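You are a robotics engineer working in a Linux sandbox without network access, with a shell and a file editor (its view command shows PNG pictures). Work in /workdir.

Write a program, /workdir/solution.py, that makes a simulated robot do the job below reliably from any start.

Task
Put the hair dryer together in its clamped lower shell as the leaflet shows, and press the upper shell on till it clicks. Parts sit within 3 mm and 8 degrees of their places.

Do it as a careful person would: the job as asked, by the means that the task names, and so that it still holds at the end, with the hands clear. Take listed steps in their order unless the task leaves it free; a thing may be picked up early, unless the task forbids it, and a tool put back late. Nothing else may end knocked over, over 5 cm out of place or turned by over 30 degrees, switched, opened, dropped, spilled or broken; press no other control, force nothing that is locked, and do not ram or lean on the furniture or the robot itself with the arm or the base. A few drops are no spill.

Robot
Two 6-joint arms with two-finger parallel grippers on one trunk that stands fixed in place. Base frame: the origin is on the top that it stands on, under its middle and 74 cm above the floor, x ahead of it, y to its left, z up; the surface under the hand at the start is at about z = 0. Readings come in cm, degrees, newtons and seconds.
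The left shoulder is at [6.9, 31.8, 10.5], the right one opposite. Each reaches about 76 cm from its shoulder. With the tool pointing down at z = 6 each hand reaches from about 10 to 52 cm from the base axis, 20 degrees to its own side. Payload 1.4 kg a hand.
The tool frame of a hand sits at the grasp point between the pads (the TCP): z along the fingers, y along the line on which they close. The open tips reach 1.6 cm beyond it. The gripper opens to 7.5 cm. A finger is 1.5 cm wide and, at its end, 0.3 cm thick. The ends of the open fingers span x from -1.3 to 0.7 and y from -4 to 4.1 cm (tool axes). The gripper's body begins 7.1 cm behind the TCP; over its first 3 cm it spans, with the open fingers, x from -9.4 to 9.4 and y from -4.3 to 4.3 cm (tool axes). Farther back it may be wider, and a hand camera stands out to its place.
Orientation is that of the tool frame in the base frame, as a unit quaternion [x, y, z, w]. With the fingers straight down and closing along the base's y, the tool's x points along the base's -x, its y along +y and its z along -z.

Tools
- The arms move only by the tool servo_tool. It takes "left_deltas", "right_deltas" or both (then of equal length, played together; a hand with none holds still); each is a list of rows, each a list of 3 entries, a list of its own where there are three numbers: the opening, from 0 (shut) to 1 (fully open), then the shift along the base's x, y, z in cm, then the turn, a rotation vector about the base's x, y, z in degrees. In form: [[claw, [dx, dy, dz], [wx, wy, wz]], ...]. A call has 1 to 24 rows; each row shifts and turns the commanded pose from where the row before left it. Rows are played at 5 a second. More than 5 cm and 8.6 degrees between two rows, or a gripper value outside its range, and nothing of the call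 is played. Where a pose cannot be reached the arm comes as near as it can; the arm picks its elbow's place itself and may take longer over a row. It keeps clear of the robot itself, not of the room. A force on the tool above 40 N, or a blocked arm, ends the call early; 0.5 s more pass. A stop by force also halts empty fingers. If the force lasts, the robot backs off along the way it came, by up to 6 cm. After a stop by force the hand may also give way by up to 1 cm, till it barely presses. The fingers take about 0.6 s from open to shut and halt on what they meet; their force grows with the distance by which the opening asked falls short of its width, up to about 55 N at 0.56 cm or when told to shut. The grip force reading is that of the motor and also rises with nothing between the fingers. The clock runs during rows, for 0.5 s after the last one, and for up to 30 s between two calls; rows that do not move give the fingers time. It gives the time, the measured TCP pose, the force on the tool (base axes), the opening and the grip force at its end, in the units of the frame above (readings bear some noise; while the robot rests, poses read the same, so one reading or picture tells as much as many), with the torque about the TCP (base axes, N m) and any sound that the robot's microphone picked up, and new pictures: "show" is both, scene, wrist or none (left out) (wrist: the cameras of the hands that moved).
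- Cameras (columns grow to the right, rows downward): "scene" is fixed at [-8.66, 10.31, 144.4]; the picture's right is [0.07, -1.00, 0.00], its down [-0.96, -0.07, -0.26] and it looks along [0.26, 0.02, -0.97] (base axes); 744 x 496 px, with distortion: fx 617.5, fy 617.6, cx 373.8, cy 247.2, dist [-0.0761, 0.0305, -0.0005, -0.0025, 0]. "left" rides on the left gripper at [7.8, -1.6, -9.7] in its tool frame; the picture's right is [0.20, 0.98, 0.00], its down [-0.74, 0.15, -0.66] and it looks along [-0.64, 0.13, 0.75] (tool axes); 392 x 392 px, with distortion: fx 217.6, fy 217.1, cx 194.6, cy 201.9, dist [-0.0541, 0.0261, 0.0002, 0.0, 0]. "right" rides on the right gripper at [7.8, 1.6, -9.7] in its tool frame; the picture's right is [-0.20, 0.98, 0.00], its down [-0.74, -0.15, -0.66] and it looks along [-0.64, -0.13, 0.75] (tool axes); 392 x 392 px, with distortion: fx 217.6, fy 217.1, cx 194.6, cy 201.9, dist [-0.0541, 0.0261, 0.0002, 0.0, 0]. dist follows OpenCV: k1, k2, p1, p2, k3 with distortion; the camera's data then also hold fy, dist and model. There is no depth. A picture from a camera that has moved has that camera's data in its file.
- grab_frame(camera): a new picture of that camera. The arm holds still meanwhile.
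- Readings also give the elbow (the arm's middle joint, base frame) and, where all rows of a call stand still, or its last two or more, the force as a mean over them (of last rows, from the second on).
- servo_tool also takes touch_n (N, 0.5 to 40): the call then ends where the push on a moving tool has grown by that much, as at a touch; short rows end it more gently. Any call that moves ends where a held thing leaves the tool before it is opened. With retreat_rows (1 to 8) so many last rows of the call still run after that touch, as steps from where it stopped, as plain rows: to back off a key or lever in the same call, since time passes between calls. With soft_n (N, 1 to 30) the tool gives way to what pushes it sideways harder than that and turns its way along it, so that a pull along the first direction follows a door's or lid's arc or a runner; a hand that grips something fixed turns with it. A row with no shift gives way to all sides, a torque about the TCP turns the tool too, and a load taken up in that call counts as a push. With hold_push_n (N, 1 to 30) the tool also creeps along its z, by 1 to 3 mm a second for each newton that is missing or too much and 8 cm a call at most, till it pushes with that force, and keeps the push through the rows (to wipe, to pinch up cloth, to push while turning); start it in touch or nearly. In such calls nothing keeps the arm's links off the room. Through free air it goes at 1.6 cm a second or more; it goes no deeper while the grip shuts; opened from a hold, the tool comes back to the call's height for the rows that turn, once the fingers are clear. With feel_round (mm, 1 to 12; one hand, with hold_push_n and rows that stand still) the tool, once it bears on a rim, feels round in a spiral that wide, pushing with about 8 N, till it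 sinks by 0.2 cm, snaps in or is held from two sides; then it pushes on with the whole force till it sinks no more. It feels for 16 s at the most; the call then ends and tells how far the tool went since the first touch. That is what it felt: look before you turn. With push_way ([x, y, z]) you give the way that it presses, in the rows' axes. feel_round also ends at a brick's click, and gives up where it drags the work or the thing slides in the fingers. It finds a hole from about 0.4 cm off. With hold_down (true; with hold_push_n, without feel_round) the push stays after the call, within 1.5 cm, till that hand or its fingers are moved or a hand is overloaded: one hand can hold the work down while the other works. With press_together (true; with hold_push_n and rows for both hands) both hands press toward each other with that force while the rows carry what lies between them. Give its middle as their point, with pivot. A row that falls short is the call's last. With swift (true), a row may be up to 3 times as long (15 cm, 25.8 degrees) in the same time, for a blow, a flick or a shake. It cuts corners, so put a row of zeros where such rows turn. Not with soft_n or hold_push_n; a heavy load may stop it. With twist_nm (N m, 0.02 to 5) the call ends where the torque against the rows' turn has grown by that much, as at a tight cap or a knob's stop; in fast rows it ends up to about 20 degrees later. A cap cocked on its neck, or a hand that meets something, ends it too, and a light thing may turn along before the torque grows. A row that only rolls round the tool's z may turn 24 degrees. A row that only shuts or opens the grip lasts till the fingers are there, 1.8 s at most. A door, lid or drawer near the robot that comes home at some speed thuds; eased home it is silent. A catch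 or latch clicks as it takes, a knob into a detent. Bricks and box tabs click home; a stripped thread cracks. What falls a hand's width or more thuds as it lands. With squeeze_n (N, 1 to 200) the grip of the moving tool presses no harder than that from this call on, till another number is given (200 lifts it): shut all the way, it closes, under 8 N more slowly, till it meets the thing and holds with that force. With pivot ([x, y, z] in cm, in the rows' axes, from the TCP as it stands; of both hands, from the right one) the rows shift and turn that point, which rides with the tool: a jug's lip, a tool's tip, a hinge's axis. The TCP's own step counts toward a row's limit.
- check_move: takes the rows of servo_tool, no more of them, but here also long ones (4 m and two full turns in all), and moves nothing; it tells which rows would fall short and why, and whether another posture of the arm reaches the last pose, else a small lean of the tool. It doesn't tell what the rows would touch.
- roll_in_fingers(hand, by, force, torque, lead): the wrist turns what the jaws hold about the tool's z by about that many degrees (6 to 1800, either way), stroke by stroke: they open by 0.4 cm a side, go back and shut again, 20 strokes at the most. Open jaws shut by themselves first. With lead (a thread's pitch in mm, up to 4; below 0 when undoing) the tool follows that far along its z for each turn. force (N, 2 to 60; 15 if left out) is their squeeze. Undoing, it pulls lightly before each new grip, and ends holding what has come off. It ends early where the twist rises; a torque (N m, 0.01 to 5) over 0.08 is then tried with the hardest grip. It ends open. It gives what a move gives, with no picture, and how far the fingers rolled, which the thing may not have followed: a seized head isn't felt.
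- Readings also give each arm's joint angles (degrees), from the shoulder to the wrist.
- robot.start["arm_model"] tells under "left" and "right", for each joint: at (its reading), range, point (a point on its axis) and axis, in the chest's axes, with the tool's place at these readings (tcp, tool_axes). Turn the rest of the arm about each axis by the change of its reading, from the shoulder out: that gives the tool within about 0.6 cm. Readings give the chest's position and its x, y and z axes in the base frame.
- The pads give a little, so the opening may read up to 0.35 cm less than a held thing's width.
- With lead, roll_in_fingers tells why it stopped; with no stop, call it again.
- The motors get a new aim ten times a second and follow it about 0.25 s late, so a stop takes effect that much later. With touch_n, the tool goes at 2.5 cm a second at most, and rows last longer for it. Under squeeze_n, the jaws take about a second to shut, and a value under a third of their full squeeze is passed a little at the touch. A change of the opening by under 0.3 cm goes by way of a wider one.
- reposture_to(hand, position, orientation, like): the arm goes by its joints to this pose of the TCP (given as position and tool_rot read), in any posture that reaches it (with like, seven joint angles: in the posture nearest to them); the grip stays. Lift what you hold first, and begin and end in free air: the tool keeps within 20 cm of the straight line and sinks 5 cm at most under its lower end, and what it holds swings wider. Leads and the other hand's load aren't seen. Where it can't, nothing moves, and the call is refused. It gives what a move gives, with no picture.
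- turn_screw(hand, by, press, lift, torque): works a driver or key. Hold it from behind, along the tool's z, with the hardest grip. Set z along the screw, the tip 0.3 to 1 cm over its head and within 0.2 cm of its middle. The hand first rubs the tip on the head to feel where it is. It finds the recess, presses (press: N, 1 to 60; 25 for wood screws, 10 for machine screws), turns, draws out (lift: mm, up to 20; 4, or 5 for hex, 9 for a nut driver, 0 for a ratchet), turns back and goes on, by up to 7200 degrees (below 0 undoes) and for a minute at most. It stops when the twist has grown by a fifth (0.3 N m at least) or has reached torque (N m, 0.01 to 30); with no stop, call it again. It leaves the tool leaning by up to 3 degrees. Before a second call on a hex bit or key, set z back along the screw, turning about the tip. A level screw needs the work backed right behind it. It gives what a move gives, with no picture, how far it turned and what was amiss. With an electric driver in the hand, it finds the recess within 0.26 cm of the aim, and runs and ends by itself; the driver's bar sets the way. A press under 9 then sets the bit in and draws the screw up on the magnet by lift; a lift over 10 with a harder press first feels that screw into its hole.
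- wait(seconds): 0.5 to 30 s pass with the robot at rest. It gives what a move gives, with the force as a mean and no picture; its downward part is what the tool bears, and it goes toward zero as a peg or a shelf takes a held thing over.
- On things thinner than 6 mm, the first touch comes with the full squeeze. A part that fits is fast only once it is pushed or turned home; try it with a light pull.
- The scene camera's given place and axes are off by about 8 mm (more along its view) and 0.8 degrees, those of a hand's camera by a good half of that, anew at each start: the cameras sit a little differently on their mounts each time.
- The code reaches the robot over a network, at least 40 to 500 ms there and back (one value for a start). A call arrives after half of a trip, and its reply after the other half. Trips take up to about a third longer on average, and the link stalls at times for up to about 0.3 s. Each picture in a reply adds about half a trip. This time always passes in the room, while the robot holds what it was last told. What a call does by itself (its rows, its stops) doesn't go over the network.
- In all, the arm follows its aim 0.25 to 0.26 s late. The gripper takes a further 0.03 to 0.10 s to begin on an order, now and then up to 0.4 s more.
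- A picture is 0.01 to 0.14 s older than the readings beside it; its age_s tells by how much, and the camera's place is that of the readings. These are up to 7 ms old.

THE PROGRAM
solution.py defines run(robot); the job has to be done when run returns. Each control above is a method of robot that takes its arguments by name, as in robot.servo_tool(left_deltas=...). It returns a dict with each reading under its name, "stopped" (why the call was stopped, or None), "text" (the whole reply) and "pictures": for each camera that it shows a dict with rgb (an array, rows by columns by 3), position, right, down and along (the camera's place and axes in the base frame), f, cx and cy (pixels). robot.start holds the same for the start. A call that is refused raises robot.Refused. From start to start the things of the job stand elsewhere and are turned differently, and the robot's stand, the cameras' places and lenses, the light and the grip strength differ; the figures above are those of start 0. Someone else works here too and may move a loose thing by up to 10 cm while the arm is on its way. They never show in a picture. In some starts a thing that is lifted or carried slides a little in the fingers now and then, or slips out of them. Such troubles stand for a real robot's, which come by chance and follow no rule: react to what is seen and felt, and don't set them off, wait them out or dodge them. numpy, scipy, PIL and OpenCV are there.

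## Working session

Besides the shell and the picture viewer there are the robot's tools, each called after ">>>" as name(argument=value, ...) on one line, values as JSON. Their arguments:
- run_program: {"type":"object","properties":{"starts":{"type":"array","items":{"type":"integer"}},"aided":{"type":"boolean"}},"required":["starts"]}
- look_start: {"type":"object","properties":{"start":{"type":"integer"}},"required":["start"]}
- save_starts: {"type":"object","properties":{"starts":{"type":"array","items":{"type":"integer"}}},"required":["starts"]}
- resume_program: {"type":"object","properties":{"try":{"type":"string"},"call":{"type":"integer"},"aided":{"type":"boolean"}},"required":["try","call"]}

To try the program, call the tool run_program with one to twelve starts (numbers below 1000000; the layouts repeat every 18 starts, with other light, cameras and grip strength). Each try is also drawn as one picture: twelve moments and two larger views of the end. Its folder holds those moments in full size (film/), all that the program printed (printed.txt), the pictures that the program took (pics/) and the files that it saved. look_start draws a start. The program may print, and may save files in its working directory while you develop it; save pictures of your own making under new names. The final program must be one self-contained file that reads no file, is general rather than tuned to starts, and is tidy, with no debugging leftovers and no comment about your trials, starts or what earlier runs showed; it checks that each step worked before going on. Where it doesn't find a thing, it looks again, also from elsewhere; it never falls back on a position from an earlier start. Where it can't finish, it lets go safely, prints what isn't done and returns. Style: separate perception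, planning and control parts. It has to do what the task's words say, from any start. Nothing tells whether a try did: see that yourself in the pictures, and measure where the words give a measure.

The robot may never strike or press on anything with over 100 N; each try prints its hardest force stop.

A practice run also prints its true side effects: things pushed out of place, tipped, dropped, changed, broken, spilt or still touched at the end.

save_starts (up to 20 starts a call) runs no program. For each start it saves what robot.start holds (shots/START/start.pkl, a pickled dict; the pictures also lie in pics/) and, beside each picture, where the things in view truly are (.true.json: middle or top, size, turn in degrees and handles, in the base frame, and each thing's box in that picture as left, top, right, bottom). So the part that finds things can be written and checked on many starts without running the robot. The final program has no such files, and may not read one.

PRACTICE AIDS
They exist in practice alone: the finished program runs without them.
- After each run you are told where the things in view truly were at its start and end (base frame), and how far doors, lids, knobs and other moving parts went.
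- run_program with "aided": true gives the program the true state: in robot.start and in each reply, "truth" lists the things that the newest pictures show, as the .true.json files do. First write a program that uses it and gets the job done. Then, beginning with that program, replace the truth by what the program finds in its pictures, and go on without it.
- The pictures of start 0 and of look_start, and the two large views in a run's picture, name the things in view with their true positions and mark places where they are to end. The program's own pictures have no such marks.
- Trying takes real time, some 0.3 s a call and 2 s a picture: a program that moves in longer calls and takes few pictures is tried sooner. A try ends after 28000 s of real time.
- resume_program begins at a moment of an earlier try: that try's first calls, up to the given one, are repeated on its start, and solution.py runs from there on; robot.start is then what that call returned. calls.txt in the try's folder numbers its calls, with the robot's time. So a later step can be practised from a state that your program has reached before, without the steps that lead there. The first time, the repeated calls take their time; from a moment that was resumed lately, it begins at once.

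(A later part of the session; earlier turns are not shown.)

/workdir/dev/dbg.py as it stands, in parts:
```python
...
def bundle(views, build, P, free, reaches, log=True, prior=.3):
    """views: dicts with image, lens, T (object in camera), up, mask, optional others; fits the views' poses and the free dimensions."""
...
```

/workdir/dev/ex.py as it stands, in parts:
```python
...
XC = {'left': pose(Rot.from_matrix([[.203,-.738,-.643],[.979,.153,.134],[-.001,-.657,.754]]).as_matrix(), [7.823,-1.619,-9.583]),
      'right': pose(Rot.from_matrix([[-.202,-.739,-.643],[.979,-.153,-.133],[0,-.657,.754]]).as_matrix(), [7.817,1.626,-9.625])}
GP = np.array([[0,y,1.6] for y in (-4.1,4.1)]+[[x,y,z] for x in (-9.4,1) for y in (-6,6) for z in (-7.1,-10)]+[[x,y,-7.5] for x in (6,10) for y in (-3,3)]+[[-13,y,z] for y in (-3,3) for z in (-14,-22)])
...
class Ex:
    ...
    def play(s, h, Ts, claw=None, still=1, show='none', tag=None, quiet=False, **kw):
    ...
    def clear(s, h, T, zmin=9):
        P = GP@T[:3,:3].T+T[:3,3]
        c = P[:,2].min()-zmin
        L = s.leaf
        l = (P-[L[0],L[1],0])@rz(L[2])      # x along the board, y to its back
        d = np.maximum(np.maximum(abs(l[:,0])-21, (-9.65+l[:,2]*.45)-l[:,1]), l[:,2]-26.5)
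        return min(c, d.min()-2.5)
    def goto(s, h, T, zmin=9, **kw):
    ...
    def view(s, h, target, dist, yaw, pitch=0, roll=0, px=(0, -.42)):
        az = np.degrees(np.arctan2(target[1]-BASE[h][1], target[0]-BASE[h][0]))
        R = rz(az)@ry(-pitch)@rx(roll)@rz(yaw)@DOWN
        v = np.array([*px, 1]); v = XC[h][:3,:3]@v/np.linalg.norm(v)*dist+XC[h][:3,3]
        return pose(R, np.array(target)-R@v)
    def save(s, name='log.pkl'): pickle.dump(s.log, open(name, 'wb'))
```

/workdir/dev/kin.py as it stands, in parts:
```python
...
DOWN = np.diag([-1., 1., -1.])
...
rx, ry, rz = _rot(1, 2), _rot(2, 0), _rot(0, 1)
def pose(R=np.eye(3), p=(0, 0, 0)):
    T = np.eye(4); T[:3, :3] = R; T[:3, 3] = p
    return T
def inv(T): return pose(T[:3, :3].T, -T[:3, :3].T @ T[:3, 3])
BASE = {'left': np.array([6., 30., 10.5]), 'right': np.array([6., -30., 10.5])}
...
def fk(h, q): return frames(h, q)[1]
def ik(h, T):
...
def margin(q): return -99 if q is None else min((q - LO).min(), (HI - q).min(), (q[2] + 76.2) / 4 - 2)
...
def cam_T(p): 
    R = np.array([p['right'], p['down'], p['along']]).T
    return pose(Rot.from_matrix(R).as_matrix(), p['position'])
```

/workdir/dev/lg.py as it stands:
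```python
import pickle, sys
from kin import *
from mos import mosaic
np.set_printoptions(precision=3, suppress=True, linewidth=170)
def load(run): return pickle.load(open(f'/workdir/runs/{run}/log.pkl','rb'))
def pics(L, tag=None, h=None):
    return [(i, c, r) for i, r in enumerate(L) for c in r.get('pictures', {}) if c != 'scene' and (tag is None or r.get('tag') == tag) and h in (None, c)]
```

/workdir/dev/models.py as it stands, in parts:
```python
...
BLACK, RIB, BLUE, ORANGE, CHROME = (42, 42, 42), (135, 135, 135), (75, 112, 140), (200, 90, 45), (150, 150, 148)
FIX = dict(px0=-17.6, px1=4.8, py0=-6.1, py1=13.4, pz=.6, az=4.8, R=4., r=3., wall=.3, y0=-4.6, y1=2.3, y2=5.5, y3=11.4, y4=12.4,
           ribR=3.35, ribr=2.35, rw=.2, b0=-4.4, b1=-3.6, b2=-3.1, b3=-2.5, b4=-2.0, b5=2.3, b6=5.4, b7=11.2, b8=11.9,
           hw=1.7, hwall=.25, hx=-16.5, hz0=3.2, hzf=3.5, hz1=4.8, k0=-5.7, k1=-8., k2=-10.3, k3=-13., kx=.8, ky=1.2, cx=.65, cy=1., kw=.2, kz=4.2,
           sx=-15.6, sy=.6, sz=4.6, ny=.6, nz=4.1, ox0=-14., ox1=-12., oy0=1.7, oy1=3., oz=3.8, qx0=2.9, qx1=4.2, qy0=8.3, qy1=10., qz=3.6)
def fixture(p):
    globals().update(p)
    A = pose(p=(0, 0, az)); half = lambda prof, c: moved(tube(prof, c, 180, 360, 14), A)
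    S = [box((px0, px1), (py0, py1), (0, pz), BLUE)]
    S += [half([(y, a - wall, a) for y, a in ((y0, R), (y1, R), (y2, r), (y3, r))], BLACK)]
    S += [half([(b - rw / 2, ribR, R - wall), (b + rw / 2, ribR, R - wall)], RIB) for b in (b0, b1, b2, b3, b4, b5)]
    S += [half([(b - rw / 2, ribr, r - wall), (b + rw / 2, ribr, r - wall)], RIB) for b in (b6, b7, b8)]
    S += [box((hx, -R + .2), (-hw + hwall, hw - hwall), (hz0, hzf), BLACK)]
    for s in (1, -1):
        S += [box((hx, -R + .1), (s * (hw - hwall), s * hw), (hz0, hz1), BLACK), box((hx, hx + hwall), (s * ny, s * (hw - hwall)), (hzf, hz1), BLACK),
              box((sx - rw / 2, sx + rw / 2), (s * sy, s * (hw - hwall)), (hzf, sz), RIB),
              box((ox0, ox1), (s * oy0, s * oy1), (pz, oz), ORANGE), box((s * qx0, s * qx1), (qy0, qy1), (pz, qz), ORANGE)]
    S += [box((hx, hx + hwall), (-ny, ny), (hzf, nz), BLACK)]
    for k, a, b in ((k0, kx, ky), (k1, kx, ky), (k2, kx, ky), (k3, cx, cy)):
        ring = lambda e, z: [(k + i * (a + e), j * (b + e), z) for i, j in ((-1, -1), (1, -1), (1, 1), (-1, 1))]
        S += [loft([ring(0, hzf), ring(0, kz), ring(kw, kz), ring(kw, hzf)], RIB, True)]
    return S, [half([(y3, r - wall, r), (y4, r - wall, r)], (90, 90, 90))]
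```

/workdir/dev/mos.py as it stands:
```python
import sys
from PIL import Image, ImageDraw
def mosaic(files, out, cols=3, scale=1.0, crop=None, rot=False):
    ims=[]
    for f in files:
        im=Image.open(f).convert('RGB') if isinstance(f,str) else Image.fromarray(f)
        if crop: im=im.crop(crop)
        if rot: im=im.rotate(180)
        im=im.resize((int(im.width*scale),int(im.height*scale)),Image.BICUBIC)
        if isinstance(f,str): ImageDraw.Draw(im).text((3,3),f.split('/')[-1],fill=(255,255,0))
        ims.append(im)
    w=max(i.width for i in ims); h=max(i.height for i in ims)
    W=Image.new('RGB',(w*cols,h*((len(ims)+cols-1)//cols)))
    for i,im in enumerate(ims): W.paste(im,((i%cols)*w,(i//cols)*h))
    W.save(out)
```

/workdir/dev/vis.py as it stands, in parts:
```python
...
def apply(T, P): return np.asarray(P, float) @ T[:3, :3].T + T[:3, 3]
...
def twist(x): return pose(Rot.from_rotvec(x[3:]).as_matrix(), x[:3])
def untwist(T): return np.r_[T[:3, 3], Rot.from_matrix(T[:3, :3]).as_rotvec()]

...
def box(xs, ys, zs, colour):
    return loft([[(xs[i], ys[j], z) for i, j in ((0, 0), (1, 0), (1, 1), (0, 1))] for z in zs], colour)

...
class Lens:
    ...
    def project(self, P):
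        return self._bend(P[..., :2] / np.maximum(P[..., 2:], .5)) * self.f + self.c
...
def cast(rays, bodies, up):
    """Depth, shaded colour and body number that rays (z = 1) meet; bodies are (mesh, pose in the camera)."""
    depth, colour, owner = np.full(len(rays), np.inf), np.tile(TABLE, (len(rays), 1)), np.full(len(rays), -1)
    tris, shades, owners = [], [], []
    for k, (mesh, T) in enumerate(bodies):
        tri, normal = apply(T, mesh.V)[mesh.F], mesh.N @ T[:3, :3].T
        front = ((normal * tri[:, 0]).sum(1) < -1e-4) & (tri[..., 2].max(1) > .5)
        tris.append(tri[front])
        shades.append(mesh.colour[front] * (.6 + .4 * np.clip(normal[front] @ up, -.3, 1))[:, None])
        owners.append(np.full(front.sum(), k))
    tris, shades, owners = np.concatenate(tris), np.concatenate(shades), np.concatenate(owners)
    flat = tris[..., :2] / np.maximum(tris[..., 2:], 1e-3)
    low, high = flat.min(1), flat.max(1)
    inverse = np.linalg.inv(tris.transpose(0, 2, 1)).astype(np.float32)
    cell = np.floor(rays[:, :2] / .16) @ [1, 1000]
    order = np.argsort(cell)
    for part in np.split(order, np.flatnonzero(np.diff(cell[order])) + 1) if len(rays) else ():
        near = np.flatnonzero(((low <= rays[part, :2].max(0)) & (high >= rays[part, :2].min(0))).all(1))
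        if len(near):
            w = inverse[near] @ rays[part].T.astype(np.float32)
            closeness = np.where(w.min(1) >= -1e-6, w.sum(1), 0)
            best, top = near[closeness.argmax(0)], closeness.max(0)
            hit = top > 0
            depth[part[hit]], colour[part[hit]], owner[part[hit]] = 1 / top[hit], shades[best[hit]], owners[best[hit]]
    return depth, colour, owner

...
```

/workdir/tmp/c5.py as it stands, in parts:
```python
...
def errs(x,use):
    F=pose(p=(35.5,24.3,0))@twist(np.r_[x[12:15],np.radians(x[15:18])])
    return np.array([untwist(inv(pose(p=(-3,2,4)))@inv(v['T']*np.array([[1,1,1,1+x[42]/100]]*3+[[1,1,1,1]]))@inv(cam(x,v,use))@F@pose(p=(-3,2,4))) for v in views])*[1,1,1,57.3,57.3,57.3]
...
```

View /workdir/tmp/a.png

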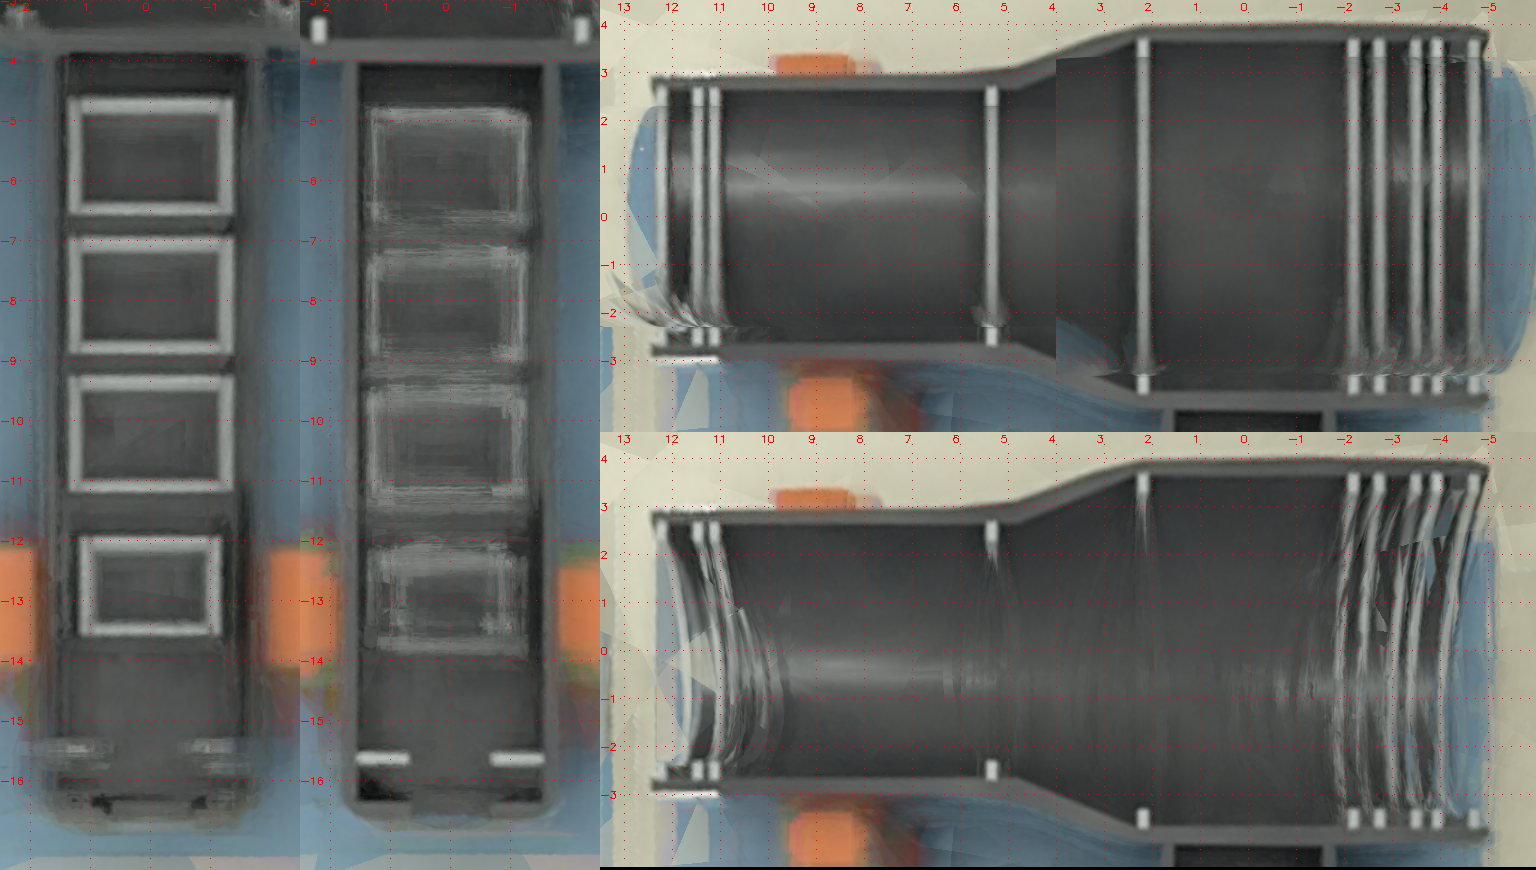

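```bash
cd /workdir; python3 - <<'EOF'
import re
s=open('dev/models.py').read()
s=s.replace("for b in (b6, b7, b8)]","for b in (b6, b7, b8, b9)]").replace("b8=11.9,","b8=11.5, b9=12.2,")
s=s.replace("((y0, R), (y1, R), (y2, r), (y3, r))","((y0, R), (y1, R), (y2, r1), (y2b, r), (y3, r))").replace("y2=5.5,","y2=4.8, r1=3.05, y2b=6.5,")
s=s.replace("S = [box((px0, px1), (py0, py1), (0, pz), BLUE)]","S = [box((px0, px1), (py0, py1), (0, pz), BLUE)]")
open('dev/models.py','w').write(s)
s=open('dev/vis.py').read()
s=s.replace("(.6 + .4 * np.clip(normal[front] @ up, -.3, 1))","(.5 + .5 * np.clip(normal[front] @ up, -.3, 1))")
open('dev/vis.py','w').write(s)
EOF
cat > tmp/c4.py <<'EOF'
import sys,time; sys.path.insert(0,'dev')
from dbg import *
from models import *
P,views=pickle.load(open('tmp/fix2.pkl','rb'))
P.update(b7=11.13,b8=11.48,b9=12.22,y3=11.05,y2=4.8,r1=3.05,y2b=6.5)
free=[k for k in FIX if k not in('px0','px1','py0','py1','pz','y4','y3','y2b')]
P=bundle(views,fixture,P,free,[2,1.5,1.5,1.5]); print(P)
pickle.dump((P,views),open('tmp/fix3.pkl','wb'))
EOF
python3 tmp/c4.py; sed -i 's/fix2/fix3/; s/^for use in .*/for use in ([1,0,0,0],):/' tmp/c5.py; cat >> tmp/c5.py <<'EOF'
F=pose(p=(35.5,24.3,0))@twist(np.r_[x[12:15],np.radians(x[15:18])])
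for v,e in zip(views,errs(x,use)):
    C=F@inv(v['T']); Tt=C@inv(XC['left']@twist(np.r_[x[9:12],np.radians(x[6:9])]))
    qq=v['q']
    def g(d):
        e=untwist(inv(v['T'])@inv(fk('left',v['q']+x[:6]+x[18:24]*v['g']+d)@XC['left']@twist(np.r_[x[9:12],np.radians(x[6:9])]))@F)
        return np.r_[v['Lh']@e*.3,d/.3]
    d=least_squares(g,np.zeros(6)).x
    print(v['i'],e.round(2),d.round(2),v['dir'].astype(int),v['g'][3:].round(2),v['r0']['pictures']['left']['age_s'], np.sqrt(np.diag(np.linalg.inv(v['H']))[3:]).max().round(4))
EOF
python3 tmp/c5.py
```

```text
reach 2 n 51440 mad 0.224 rms 0.616
reach 1.5 n 50003 mad 0.207 rms 0.527
reach 1.5 n 49972 mad 0.204 rms 0.524
reach 1.5 n 49917 mad 0.203 rms 0.523
{'px0': -17.55, 'px1': 5.45, 'py0': -6.4, 'py1': 13.6, 'pz': 0.6, 'az': 5.27, 'R': 4.013, 'r': 2.977, 'wall': 0.351, 'y0': -5.008, 'y1': 2.353, 'y2': 4.765, 'y3': 11.05, 'y4': 12.45, 'ribR': 3.32, 'ribr': 2.313, 'rw': 0.206, 'b0': -4.703, 'b1': -3.943, 'b2': -3.499, 'b3': -2.734, 'b4': -2.195, 'b5': 2.189, 'b6': 5.345, 'b7': 11.125, 'b8': 11.473, 'hw': 1.801, 'hwall': 0.255, 'hx': -16.631, 'hz0': 3.815, 'hzf': 4.05, 'hz1': 5.273, 'k0': -5.619, 'k1': -7.928, 'k2': -10.236, 'k3': -12.758, 'kx': 0.755, 'ky': 1.162, 'cx': 0.609, 'cy': 0.957, 'kw': 0.202, 'kz': 4.703, 'sx': -15.622, 'sy': 0.704, 'sz': 5.19, 'ny': 0.645, 'nz': 4.648, 'ox0': -14.018, 'ox1': -12.088, 'oy0': 1.887, 'oy1': 3.172, 'oz': 4.446, 'qx0': 2.851, 'qx1': 4.147, 'qy0': 8.292, 'qy1': 9.993, 'qz': 3.994, 'b9': 12.224, 'r1': 3.059, 'y2b': 6.5}
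[ 0.     4.066  5.284  0.112  0.006 -0.006] [0.    1.852 0.342 0.339 0.22  0.05 ]
[1, 0, 0, 0] rms [0.047 0.076 0.032 0.279 0.16  0.273]
   off [-0.21 -0.6   0.65 -0.48  0.2  -0.55] cam [-0.05  0.28 -0.04  0.51  0.04 -0.88] F [-0.01  0.09 -0.  ] scale -0.05
     0 [-0.    0.05 -0.02  0.3   0.1   0.66]
15 [ 0.08  0.12  0.   -0.12 -0.32  0.3 ] [ 0.22 -0.    0.02 -0.14 -0.02  0.03] [-1 -1  1  1 -1 -1] [-0.44  0.28 -0.09] 0.099 0.0019
16 [ 0.03 -0.1  -0.   -0.24 -0.17  0.  ] [-0.06  0.05  0.09 -0.06 -0.18  0.01] [ 1 -1  1 -1 -1  1] [-0.25  0.39 -0.11] 0.097 0.0016
17 [-0.09  0.01  0.01 -0.14  0.19  0.15] [ 0.07 -0.05  0.    0.16 -0.03  0.08] [-1 -1  1  1  1  1] [-0.03  0.26 -0.06] 0.092 0.0025
18 [-0.03  0.06  0.02 -0.07  0.16  0.26] [ 0.15 -0.04 -0.02  0.09 -0.01  0.1 ] [-1  1 -1 -1  1 -1] [ 0.09 -0.01  0.  ] 0.1 0.0019
19 [-0.02  0.02 -0.01 -0.04 -0.02  0.17] [ 0.05 -0.02  0.02  0.03 -0.03  0.11] [-1  1 -1  1  1 -1] [-0.09 -0.15  0.04] 0.118 0.0021
20 [-0.03 -0.08  0.01 -0.09  0.06 -0.14] [-0.11 -0.03 -0.    0.04 -0.09 -0.02] [ 1  1 -1  1  1  1] [ 0.04 -0.14  0.04] 0.115 0.0025
21 [ 0.12 -0.03 -0.04  0.15 -0.47 -0.04] [-0.07  0.03  0.04 -0.27  0.04  0.05] [-1 -1  1  1 -1  1] [-0.4   0.12 -0.  ] 0.101 0.0016
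22 [ 0.02  0.02  0.    0.11 -0.02  0.19] [ 0.02  0.02 -0.02 -0.01  0.05  0.13] [-1 -1  1 -1  1  1] [ 0.56 -0.02 -0.01] 0.108 0.002
23 [-0.04 -0.02 -0.01  0.24  0.1  -0.13] [-0.09 -0.01  0.    0.07  0.03 -0.06] [ 1 -1  1  1 -1  1] [ 0.27  0.08 -0.02] 0.095 0.0021
24 [ 0.01 -0.02 -0.01  0.26 -0.21 -0.05] [-0.1  -0.06  0.07 -0.08  0.06  0.03] [ 1  1  1 -1 -1  1] [ 0.47  0.23 -0.06] 0.093 0.0017
25 [ 0.    0.01 -0.02 -0.11  0.06  0.01] [ 0.03  0.05  0.01 -0.01 -0.01 -0.02] [ 1  1 -1 -1 -1 -1] [ 0.66  0.24 -0.08] 0.122 0.0016
26 [-0.06 -0.04 -0.05 -0.07 -0.   -0.07] [-0.02  0.01  0.07  0.04  0.   -0.05] [ 1  1 -1  1 -1  1] [ 0.11  0.38 -0.04] 0.118 0.002
27 [-0.01 -0.04 -0.03 -0.26  0.08 -0.04] [-0.01  0.09  0.04 -0.03 -0.06 -0.01] [ 1  1 -1 -1  1 -1] [ 0.08  0.35 -0.05] 0.103 0.0019
28 [-0.04  0.11  0.02 -0.28 -0.31  0.16] [ 0.25 -0.06  0.02  0.07  0.01 -0.02] [-1  1 -1  1  1 -1] [ 0.04  0.27 -0.05] 0.1 0.004
29 [ 0.05  0.01 -0.   -0.09  0.01  0.08] [ 0.05  0.01 -0.05 -0.03 -0.02 -0.  ] [-1 -1  1  1  1  1] [-0.07 -0.02  0.02] 0.097 0.0015
30 [ 0.01 -0.01 -0.01 -0.08  0.05 -0.12] [-0.    0.03 -0.03 -0.02 -0.04 -0.11] [ 1 -1  1 -1  1  1] [ 0.23 -0.15 -0.01] 0.094 0.0014
31 [ 0.05  0.04  0.04  0.03 -0.1   0.05] [ 0.03 -0.03 -0.04  0.    0.07 -0.01] [-1 -1  1  1 -1 -1] [ 0.57 -0.07 -0.05] 0.114 0.0018
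32 [ 0.06 -0.06  0.03  0.02  0.06 -0.2 ] [-0.08  0.05 -0.1  -0.03 -0.02 -0.16] [ 1  1  1 -1  1  1] [ 0.63 -0.16 -0.08] 0.111 0.0022
33 [ 0.03 -0.13  0.01  0.15 -0.03 -0.08] [-0.25  0.05 -0.09  0.01  0.07  0.1 ] [ 1  1 -1 -1 -1 -1] [ 0.57 -0.15  0.04] 0.117 0.0019
34 [0.02 0.04 0.01 0.09 0.19 0.15] [ 0.08  0.07 -0.08  0.02  0.05  0.08] [-1 -1  1  1 -1 -1] [ 0.49 -0.16  0.05] 0.112 0.0018
35 [ 0.   -0.09  0.    0.    0.13 -0.08] [-0.12  0.04 -0.07  0.02 -0.05  0.08] [ 1  1 -1  1 -1 -1] [ 0.37 -0.03  0.01] 0.096 0.0018
36 [-0.05  0.03  0.02 -0.05  0.12  0.23] [ 0.09 -0.05 -0.03  0.08 -0.04  0.15] [-1  1 -1  1  1 -1] [-0.03 -0.07  0.01] 0.092 0.0023
37 [ 0.05 -0.   -0.04 -0.13 -0.21 -0.16] [-0.01  0.02  0.02 -0.1  -0.02 -0.17] [ 1  1 -1  1 -1  1] [-0.26  0.08 -0.04] 0.112 0.0023
38 [-0.06 -0.03  0.   -0.02  0.19  0.05] [ 0.02 -0.01  0.04  0.09  0.01  0.04] [ 1 -1  1 -1 -1 -1] [-0.1   0.24 -0.06] 0.109 0.0023
39 [-0.04  0.04 -0.    0.07  0.1   0.22] [ 0.09 -0.   -0.    0.05  0.04  0.12] [-1 -1  1 -1  1 -1] [ 0.1   0.11 -0.02] 0.096 0.0022
40 [ 0.01  0.04 -0.01  0.09  0.08  0.21] [ 0.07  0.07 -0.04 -0.01  0.07  0.12] [-1 -1  1 -1 -1 -1] [ 0.37  0.11 -0.  ] 0.09 0.0017
41 [ 0.01  0.07 -0.02  0.19 -0.03  0.27] [ 0.07  0.06 -0.02 -0.01  0.13  0.1 ] [ 1 -1  1  1  1 -1] [0.54 0.08 0.03] 0.109 0.0019
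42 [-0.03  0.05 -0.02 -0.11  0.11  0.15] [ 0.12 -0.01  0.02  0.05 -0.04  0.03] [-1  1 -1  1  1  1] [-0.08 -0.16  0.01] 0.105 0.0014
43 [-0.06 -0.18 -0.03 -1.35 -0.18 -1.21] [-0.57 -0.44  0.13  0.37  0.07 -0.58] [-1 -1  1  1  1 -1] [ 0.03 -0.22  0.01] 0.095 0.004
44 [-0.01  0.09  0.04  0.21  0.01  0.17] [ 0.08 -0.   -0.05  0.15  0.06  0.08] [-1  1  1 -1  1  1] [ 0.01 -0.45  0.06] 0.102 0.0018
45 [-0.07 -0.02  0.12  0.41 -0.    0.22] [ 0.    0.09 -0.25  0.13 -0.02  0.21] [-1 -1  1  1 -1  1] [-0.32 -0.39  0.08] 0.122 0.0023
46 [ 0.04  0.23 -0.04 -0.32 -0.23 -0.6 ] [ 0.03 -0.11  0.4   0.05  0.11 -0.32] [ 1  1 -1  1 -1  1] [-0.55 -0.29  0.06] 0.118 0.0022
47 [ 0.08 -0.07  0.   -0.11 -0.2   0.06] [-0.02 -0.03 -0.09 -0.07 -0.04  0.07] [ 1  1 -1 -1  1 -1] [-0.35 -0.36  0.07] 0.117 0.0031
48 [-0.04 -0.03  0.05  0.22 -0.06 -0.12] [-0.12 -0.07  0.    0.08  0.04  0.02] [-1 -1  1 -1 -1 -1] [-0.01 -0.11 -0.  ] 0.121 0.0019
49 [-0.01 -0.05 -0.01  0.09  0.13 -0.06] [-0.08  0.08 -0.05  0.02 -0.01  0.05] [ 1 -1  1 -1 -1 -1] [0.65 0.13 0.08] 0.109 0.0016
```

```bash
cd /workdir
cat > solution.py <<'EOF'
import sys; sys.path.insert(0, '/workdir/dev')
from ex import *
def run(robot):
    e = Ex(robot); rng = np.random.default_rng(2)
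    n = np.array(e.truth['nozzle grille']['centre']); off = n-[31.5, 39, 3]
    L = e.truth['leaflet']; e.leaf = (*L['centre'][:2], L['yaw'])
    park = {'left': pose(rz(35)@ry(-8)@DOWN, [26, 48, 15]), 'right': pose(ry(-8)@DOWN, [34, -28, 15])}
    def tour(h, tgts, k, dist, tag, zmin=9, pitch=(-15,35)):
        views = []
        for tgt in tgts:
            m = 0
            for it in range(3000):
                yaw = -110+220*(m+rng.uniform())/k if it < 2000 else rng.uniform(-110,110)
                T = e.view(h, np.array(tgt), rng.uniform(*dist), yaw, rng.uniform(*pitch), rng.uniform(-30,30))
                if margin(ik(h,T))>3 and e.clear(h,T,zmin)>0 and (GP@T[:3,:3].T+T[:3,3])[:,1].min() > -40+off[1] and np.hypot(*(T[:2,3]-BASE[h][:2])) > 18:
                    views.append(T); m += 1
                    if m == k: break
        while views:
            q = ik(h, e.cmd[h]); i = int(np.argmin([abs(ik(h,T)-q).max() for T in views]))
            e.goto(h, views.pop(i), zmin, show='wrist', tag=tag)
    try:
        for h in ('left', 'right'):
            e.goto(h, park[h])
            for c in (1, .66, .33, 0): e.play(h, [], claw=c, still=4, show='wrist', tag='grip')
            e.play(h, [], claw=1, still=3)
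        for h in ('left', 'right'):
            if h == 'left': tour(h, [np.array([36,21,3])+off], 8, (16,26), 'fix'); tour(h, [np.array([36,44,2])+off], 4, (22,28), 'rack')
            else: tour(h, [np.array([36,19,3])+off], 6, (20,32), 'fix', pitch=(0,60))
            for name in ('speed switch', 'heat switch', 'cool-air button', 'capacitor', 'upper dryer shell'):
                if name not in e.truth: continue
                c = np.array(e.truth[name]['centre'])
                if (h == 'left') != (c[1] > -3): continue
                if 'shell' in name: tour(h, [c], 8, (22,30), name, 6)
                else: tour(h, [c], 4, (12,15), name, 7)
            e.goto(h, park[h])
        c = np.array([30, 4, 22.])
        e.goto('left', pose(rz(-45)@ry(-40)@DOWN, c+[0,0,-3]), claw=.5)
        for yaw in (-110, -70, -30, 10, 50, 100):
            e.goto('left', pose(rz(-45)@ry(-40)@rz(yaw)@DOWN, c+[0,0,-3]))
            r = e.goto('right', e.view('right', c, 22, 0, 75, 0, (0,-.42)), show='wrist', tag='other')
    finally:
        e.save()
EOF
```

```text
(no output)
```

>>> run_program(starts=[2,3], aided=true)

```text
start 2: the program ran to its end; ended at 143 s after 54 calls; force stops 0; side effects: none; picture: runs/005_start2/film.png
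truly, at the start (base frame, cm): nozzle grille middle [26.5, 34.0, 3.0], turned -90.0 degrees; lint filter middle [27.5, 39.0, 4.1], turned -90.0 degrees; intake grille middle [27.5, 44.0, 4.1], turned -90.0 degrees; heater coil middle [34.1, 50.8, 2.8], turned 93.0 degrees; fan motor middle [15.1, 17.9, 3.6], turned 154.0 degrees; cool-air button middle [29.4, 2.5, 1.6], turned 125.0 degrees; heat switch middle [37.5, 1.3, 1.6], turned -99.0 degrees; speed switch middle [7.7, -2.1, 1.6], turned -122.0 degrees; capacitor middle [24.9, -26.1, 1.4], turned 141.0 degrees; cord sleeve middle [11.9, -12.8, 1.2], turned 119.0 degrees; upper dryer shell middle [45.9, -28.6, 2.2], turned 92.0 degrees; leaflet middle [54.0, 15.3, 13.3], turned -96.0 degrees
truly, at the end (base frame, cm): nozzle grille middle [26.5, 34.0, 3.0], turned -90.0 degrees; lint filter middle [27.5, 39.0, 4.1], turned -90.0 degrees; intake grille middle [27.5, 44.0, 4.1], turned -90.0 degrees; heater coil middle [34.1, 50.8, 2.8], turned 93.0 degrees; fan motor middle [15.1, 17.9, 3.6], turned 154.0 degrees; cool-air button middle [29.4, 2.5, 1.6], turned 125.0 degrees; heat switch middle [37.5, 1.3, 1.6], turned -99.0 degrees; speed switch middle [7.7, -2.1, 1.6], turned -122.0 degrees; capacitor middle [24.9, -26.1, 1.4], turned 141.0 degrees; cord sleeve middle [11.9, -12.8, 1.2], turned 119.0 degrees; upper dryer shell middle [45.9, -28.6, 2.2], turned 92.0 degrees; leaflet middle [54.0, 15.3, 13.3], turned -96.0 degrees
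 [0.2 0.5 0.6] F [2.3, 0.5, 0.5] op 7.47 t 90.1
34 upper dryer shell right cmd [ 39.81 -24.96  17.35] err [ 0.09  0.08 -0.09] [-0.4  0.3  0.5] F [2.0, 0.9, 1.9] op 7.47 t 92.0
35 upper dryer shell right cmd [ 43.71 -28.65  15.15] err [-0.1   0.04  0.12] [-0.3 -0.5 -0.5] F [-3.5, 1.3, -1.7] op 7.47 t 95.0
36 upper dryer shell right cmd [ 44.97 -25.98  14.25] err [-0.15 -0.12  0.26] [ 0.3 -0.3 -0.6] F [-4.0, -0.7, -1.5] op 7.47 t 97.2
37 upper dryer shell right cmd [ 38.1  -29.09  15.86] err [ 0.05  0.01 -0.05] [-0.3  0.3 -0.2] F [1.5, 1.2, 1.5] op 7.47 t 100.1
38 upper dryer shell right cmd [ 36.93 -28.05  16.42] err [ 0.11  0.03 -0.06] [ 0.3  0.2 -0.3] F [2.4, 0.2, 1.3] op 7.47 t 102.3
39 upper dryer shell right cmd [ 41.44 -22.87  18.73] err [-0.17 -0.21  0.12] [ 0.6 -0.3 -0.4] F [-5.3, -3.0, -2.4] op 7.47 t 104.9
40 upper dryer shell right cmd [ 36.68 -28.01  15.22] err [ 0.03 -0.11 -0.01] [-0.3  0.1  0.3] F [2.5, 2.0, 1.7] op 7.47 t 108.6
41 None right cmd [ 34. -28.  15.] err [-0.18 -0.08  0.03] [-0.3 -0.3  0.3] F [-3.8, -0.9, -2.3] op 7.47 t 110.8
42 None left cmd [30.  4. 19.] err [-0.11  0.09 -0.12] [ 0.5  0.2 -0.4] F [1.6, 0.4, 0.8] op 3.76 t 115.2
43 None left cmd [30.  4. 19.] err [-0.03 -0.13  0.02] [0.  0.6 0.3] F [1.1, -1.2, 1.3] op 3.76 t 119.2
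44 other right cmd [24.07 -4.8  25.94] err [ 0.13 -0.18 -0.04] [ 0.1  0.5 -0.5] F [0.6, 0.5, 1.7] op 7.47 t 122.6
45 None left cmd [30.  4. 19.] err [-1.62  0.57 -1.49] [ 3.8  2.5 -3.8] F [-6.6, 2.1, -3.4] op 3.75 t 125.0
46 other right cmd [24.07 -4.8  25.94] err [ 1.74 -0.98  1.  ] [ 0.9 -2.7 -5.8] F [4.5, -0.6, 1.9] op 7.45 t 126.3
47 None left cmd [30.  4. 19.] err [-1.91  0.56 -1.44] [ 3.5  2.8 -3.8] F [-6.0, 2.2, -3.0] op 3.83 t 128.8
48 other right cmd [24.07 -4.8  25.94] err [ 1.53 -0.78  1.06] [ 1.  -2.7 -4.8] F [3.5, -0.2, 1.8] op 7.43 t 130.2
49 None left cmd [30.  4. 19.] err [-0.24  0.16 -0.26] [ 0.5  0.2 -0.3] F [-1.4, 0.4, -0.4] op 3.8 t 132.6
50 other right cmd [24.07 -4.8  25.94] err [ 0.41 -0.17  0.59] [ 0.7 -1.4 -0.8] F [1.9, 0.2, 1.5] op 7.46 t 133.9
51 None left cmd [30.  4. 19.] err [ 0.05 -0.07 -0.13] [ 0.7 -0.1 -0.2] F [1.3, -0.3, 2.0] op 3.8 t 136.3
52 other right cmd [24.07 -4.8  25.94] err [ 0.38 -0.16  0.56] [ 0.7 -1.4 -0.8] F [2.0, -0.1, 1.2] op 7.46 t 137.7
53 None left cmd [30.  4. 19.] err [-0.08 -0.08 -0.1 ] [ 0.6  0.1 -0.5] F [0.0, 0.7, 0.5] op 3.8 t 140.5
54 other right cmd [24.07 -4.8  25.94] err [ 0.33 -0.13  0.53] [ 0.6 -1.4 -0.7] F [1.3, 0.1, 0.7] op 7.46 t 142.1

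start 3: the program ran to its end; ended at 119 s after 54 calls; force stops 0; side effects: none; picture: runs/005_start3/film.png
truly, at the start (base frame, cm): nozzle grille middle [31.5, 29.0, 3.0], turned -90.0 degrees; lint filter middle [32.5, 34.0, 4.1], turned -90.0 degrees; intake grille middle [32.5, 39.0, 4.1], turned -90.0 degrees; heater coil middle [58.8, 39.3, 2.6], turned -152.0 degrees; fan motor middle [35.1, 48.3, 3.6], turned -72.0 degrees; cool-air button middle [40.9, 1.4, 1.6], turned 32.0 degrees; heat switch middle [15.3, -42.5, 1.6], turned 168.0 degrees; speed switch middle [55.0, -13.9, 1.6], turned 51.0 degrees; capacitor middle [44.6, -6.9, 1.1], turned -20.0 degrees; cord sleeve middle [41.4, -44.9, 1.2], turned -86.0 degrees; upper dryer shell middle [40.1, -25.5, 2.2], turned -90.0 degrees; leaflet middle [60.4, 10.7, 13.3], turned -91.0 degrees
truly, at the end (base frame, cm): nozzle grille middle [31.5, 29.0, 3.0], turned -90.0 degrees; lint filter middle [32.5, 34.0, 4.1], turned -90.0 degrees; intake grille middle [32.5, 39.0, 4.1], turned -90.0 degrees; heater coil middle [58.8, 39.3, 2.6], turned -152.0 degrees; fan motor middle [35.1, 48.3, 3.6], turned -72.0 degrees; cool-air button middle [40.9, 1.4, 1.6], turned 32.0 degrees; capacitor middle [44.6, -6.9, 1.1], turned -20.0 degrees; cord sleeve middle [41.4, -44.9, 1.2], turned -86.0 degrees; upper dryer shell middle [40.1, -25.5, 2.2], turned -90.0 degrees; leaflet middle [60.4, 10.7, 13.3], turned -91.0 degrees
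0.11] [ 0.5  0.2 -0.2] F [1.9, 1.8, 0.5] op 7.51 t 74.7
34 upper dryer shell right cmd [ 33.6  -30.59  14.06] err [ 0.1  -0.08  0.06] [-0.5  0.4  0.1] F [1.0, 0.5, 1.3] op 7.51 t 76.6
35 upper dryer shell right cmd [ 31.46 -33.28  15.25] err [-0.03 -0.   -0.17] [-0.8 -0.   0.2] F [-0.8, 1.8, -2.3] op 7.51 t 78.4
36 upper dryer shell right cmd [ 39.23 -30.48  15.02] err [-0.06  0.03  0.14] [ 0.1 -0.5  0.2] F [0.2, -1.7, 0.0] op 7.51 t 81.3
37 upper dryer shell right cmd [ 34.97 -22.37  17.  ] err [ 0.07  0.01 -0.12] [0.2 0.6 0.1] F [1.8, 0.3, 0.4] op 7.51 t 83.5
38 upper dryer shell right cmd [ 33.23 -27.79  13.37] err [ 0.19 -0.1   0.  ] [-0.8  0.3  0.3] F [0.6, 1.2, 0.9] op 7.51 t 85.8
39 upper dryer shell right cmd [ 33.38 -22.52  17.23] err [-0.09 -0.04 -0.15] [ 0.2 -0.2  0.4] F [-1.1, -1.1, -1.0] op 7.51 t 87.7
40 upper dryer shell right cmd [ 36.23 -27.82  16.42] err [-0.14 -0.06 -0.09] [-0.3 -0.2  0.3] F [-1.9, 1.3, -1.1] op 7.51 t 89.7
41 None right cmd [ 34. -28.  15.] err [-0.01 -0.07 -0.07] [ 0.3 -0.3 -0.4] F [-1.6, -0.2, -1.1] op 7.51 t 92.8
42 None left cmd [30.  4. 19.] err [ 0.02 -0.22 -0.01] [ 0.3  0.4 -0.3] F [1.4, -0.3, 1.4] op 3.82 t 96.8
43 None left cmd [30.  4. 19.] err [-0.   -0.05 -0.13] [0.1 0.5 0.1] F [1.8, -2.6, 1.3] op 3.82 t 100.5
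44 other right cmd [24.07 -4.8  25.94] err [ 0.08 -0.03  0.09] [ 0.2  0.5 -0.1] F [0.3, 0.1, 1.3] op 7.51 t 103.6
45 None left cmd [30.  4. 19.] err [-1.76  0.68 -1.71] [ 4.3  3.  -4.2] F [-7.1, 2.8, -4.3] op 3.73 t 105.5
46 other right cmd [24.07 -4.8  25.94] err [ 2.11 -0.89  1.55] [ 1.8 -3.4 -6.1] F [4.8, 0.0, 0.6] op 7.45 t 106.6
47 None left cmd [30.  4. 19.] err [-1.71  0.96 -1.63] [ 4.3  3.4 -2.9] F [-4.1, 2.8, -2.9] op 3.83 t 108.5
48 other right cmd [24.07 -4.8  25.94] err [ 1.74 -0.74  1.39] [ 1.5 -3.2 -4.8] F [2.8, -1.1, 1.8] op 7.45 t 109.6
49 None left cmd [30.  4. 19.] err [-0.15  0.09 -0.22] [ 0.9 -0.1 -0.1] F [-0.6, 0.9, -1.3] op 3.8 t 111.5
50 other right cmd [24.07 -4.8  25.94] err [ 0.49 -0.15  0.74] [ 0.7 -1.3 -0.7] F [0.4, -0.8, 0.4] op 7.48 t 112.5
51 None left cmd [30.  4. 19.] err [ 0.08 -0.07 -0.11] [ 0.7 -0.  -0.2] F [1.1, -1.2, 0.8] op 3.8 t 114.5
52 other right cmd [24.07 -4.8  25.94] err [ 0.47 -0.15  0.71] [ 0.7 -1.3 -0.7] F [0.1, 0.4, 1.1] op 7.48 t 115.5
53 None left cmd [30.  4. 19.] err [ 0.05 -0.06 -0.19] [ 0.6  0.1 -0.2] F [0.5, -0.4, 0.9] op 3.8 t 117.9
54 other right cmd [24.07 -4.8  25.94] err [ 0.43 -0.14  0.66] [ 0.6 -1.2 -0.6] F [1.0, 0.5, 1.5] op 7.48 t 118.9
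```

```bash
cd /workdir; python3 -c "
import sys; sys.path.insert(0,'dev')
from lg import *
import cv2
L=load('005_start2'); L3=load('005_start3')
ims=[]
for LL,t in ((L,'heat switch'),(L,'cool-air button'),(L,'speed switch'),(L,'capacitor'),(L3,'capacitor'),(L3,'cool-air button')):
    ims+=[cv2.resize(r['pictures'][c]['rgb'][65:155,150:240],(270,270),interpolation=cv2.INTER_CUBIC) for i,c,r in pics(LL,t)][:4]
mosaic(ims[:18],'tmp/b.png',6,1.)
P=pics(L3,'other')
mosaic([(255*(r['pictures'][c]['rgb']/255)**.6).astype(np.uint8) for i,c,r in P],'tmp/a.png',3,1.5,(0,0,392,260))
"
```

```text
Traceback (most recent call last):
  File "<string>", line 9, in <module>
    mosaic(ims[:18],'tmp/b.png',6,1.)
    ~~~~~~^^^^^^^^^^^^^^^^^^^^^^^^^^^
  File "/workdir/dev/mos.py", line 12, in mosaic
    w=max(i.width for i in ims); h=max(i.height for i in ims)
ValueError: max() iterable argument is empty
```

View /workdir/tmp/a.png

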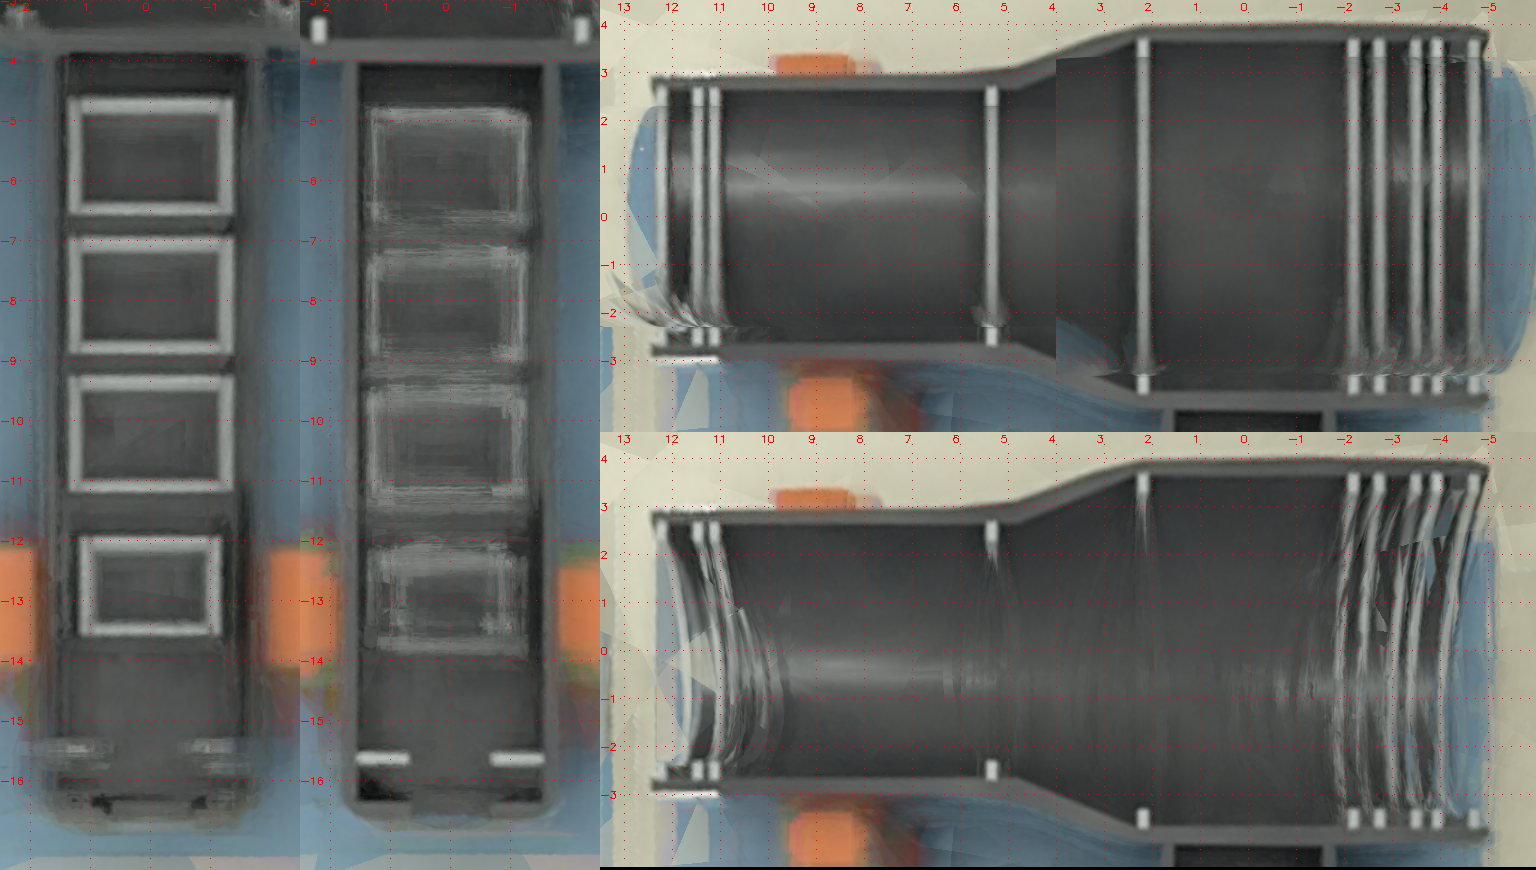

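View /workdir/tmp/b.png

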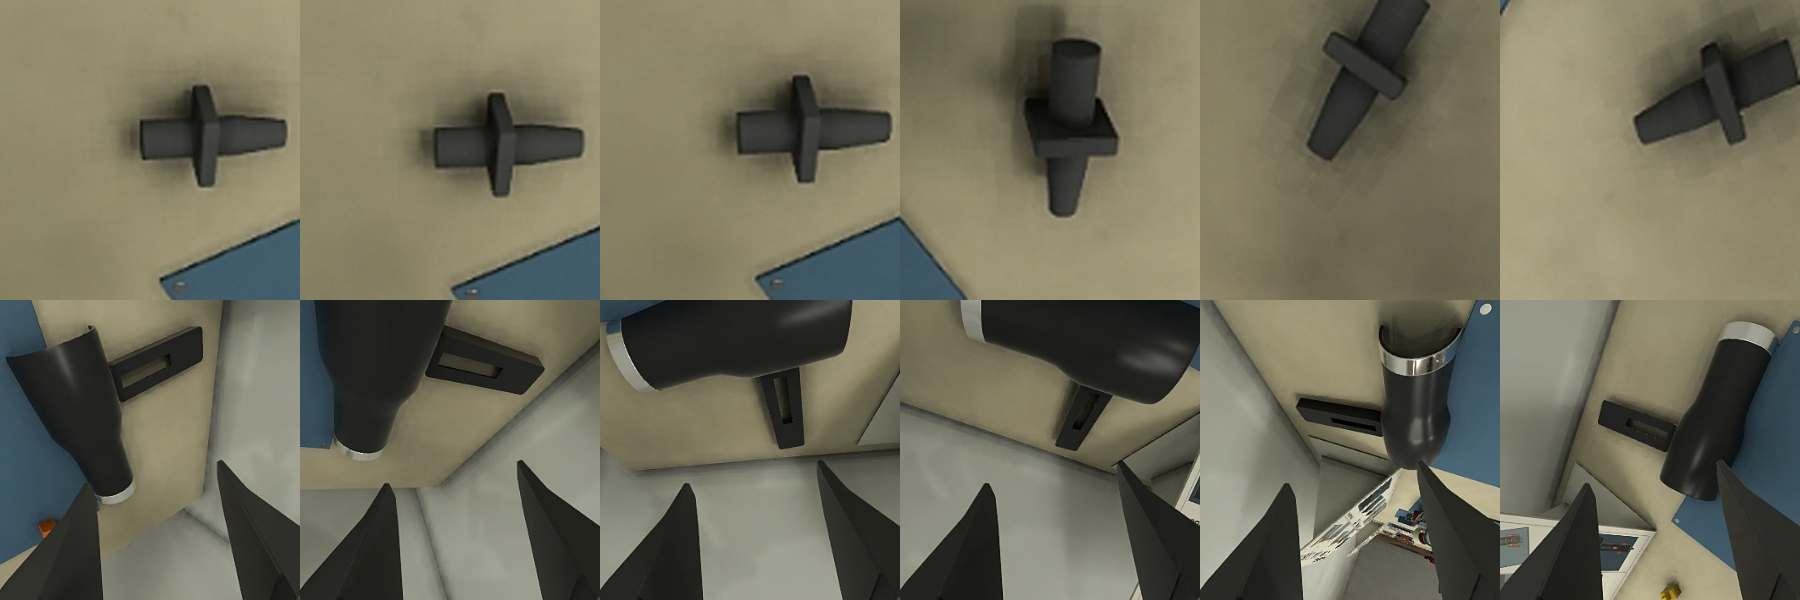

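```bash
cd /workdir; rm tmp/a.png tmp/b.png; python3 -c "
import sys; sys.path.insert(0,'dev')
from dbg import *
ims=[]
for n in ('heat switch','speed switch','cool-air button','capacitor'):
    c=[]
    for run in ('005_start2','005_start3','004_start10'):
        L=load(run); tr={}
        for r in L:
            for t in r.get('truth',[]): tr[t['name']]=t
            for h,p in r.get('pictures',{}).items():
                if h=='scene' or n not in tr: continue
                P=apply(inv(cam_T(p)),tr[n]['centre']); u=Lens(p).project(P)
                if P[2]>5 and 30<u[0]<360 and 25<u[1]<160: c.append((P[2],p['rgb'],u))
    c.sort(key=lambda x:x[0])
    for z,im,u in c[:7]:
        s=int(217*5.5/z); ims.append(cv2.resize(cv2.getRectSubPix(im,(s,s),tuple(u)),(220,220),interpolation=cv2.INTER_CUBIC))
mosaic(ims,'tmp/b.png',7,1.)
P=pics(load('005_start3'),'other')
mosaic([(255*(r['pictures'][c]['rgb']/255)**.6).astype(np.uint8) for i,c,r in P],'tmp/a.png',3,1.3,(0,0,392,260))
"
```

```text
(no output)
```

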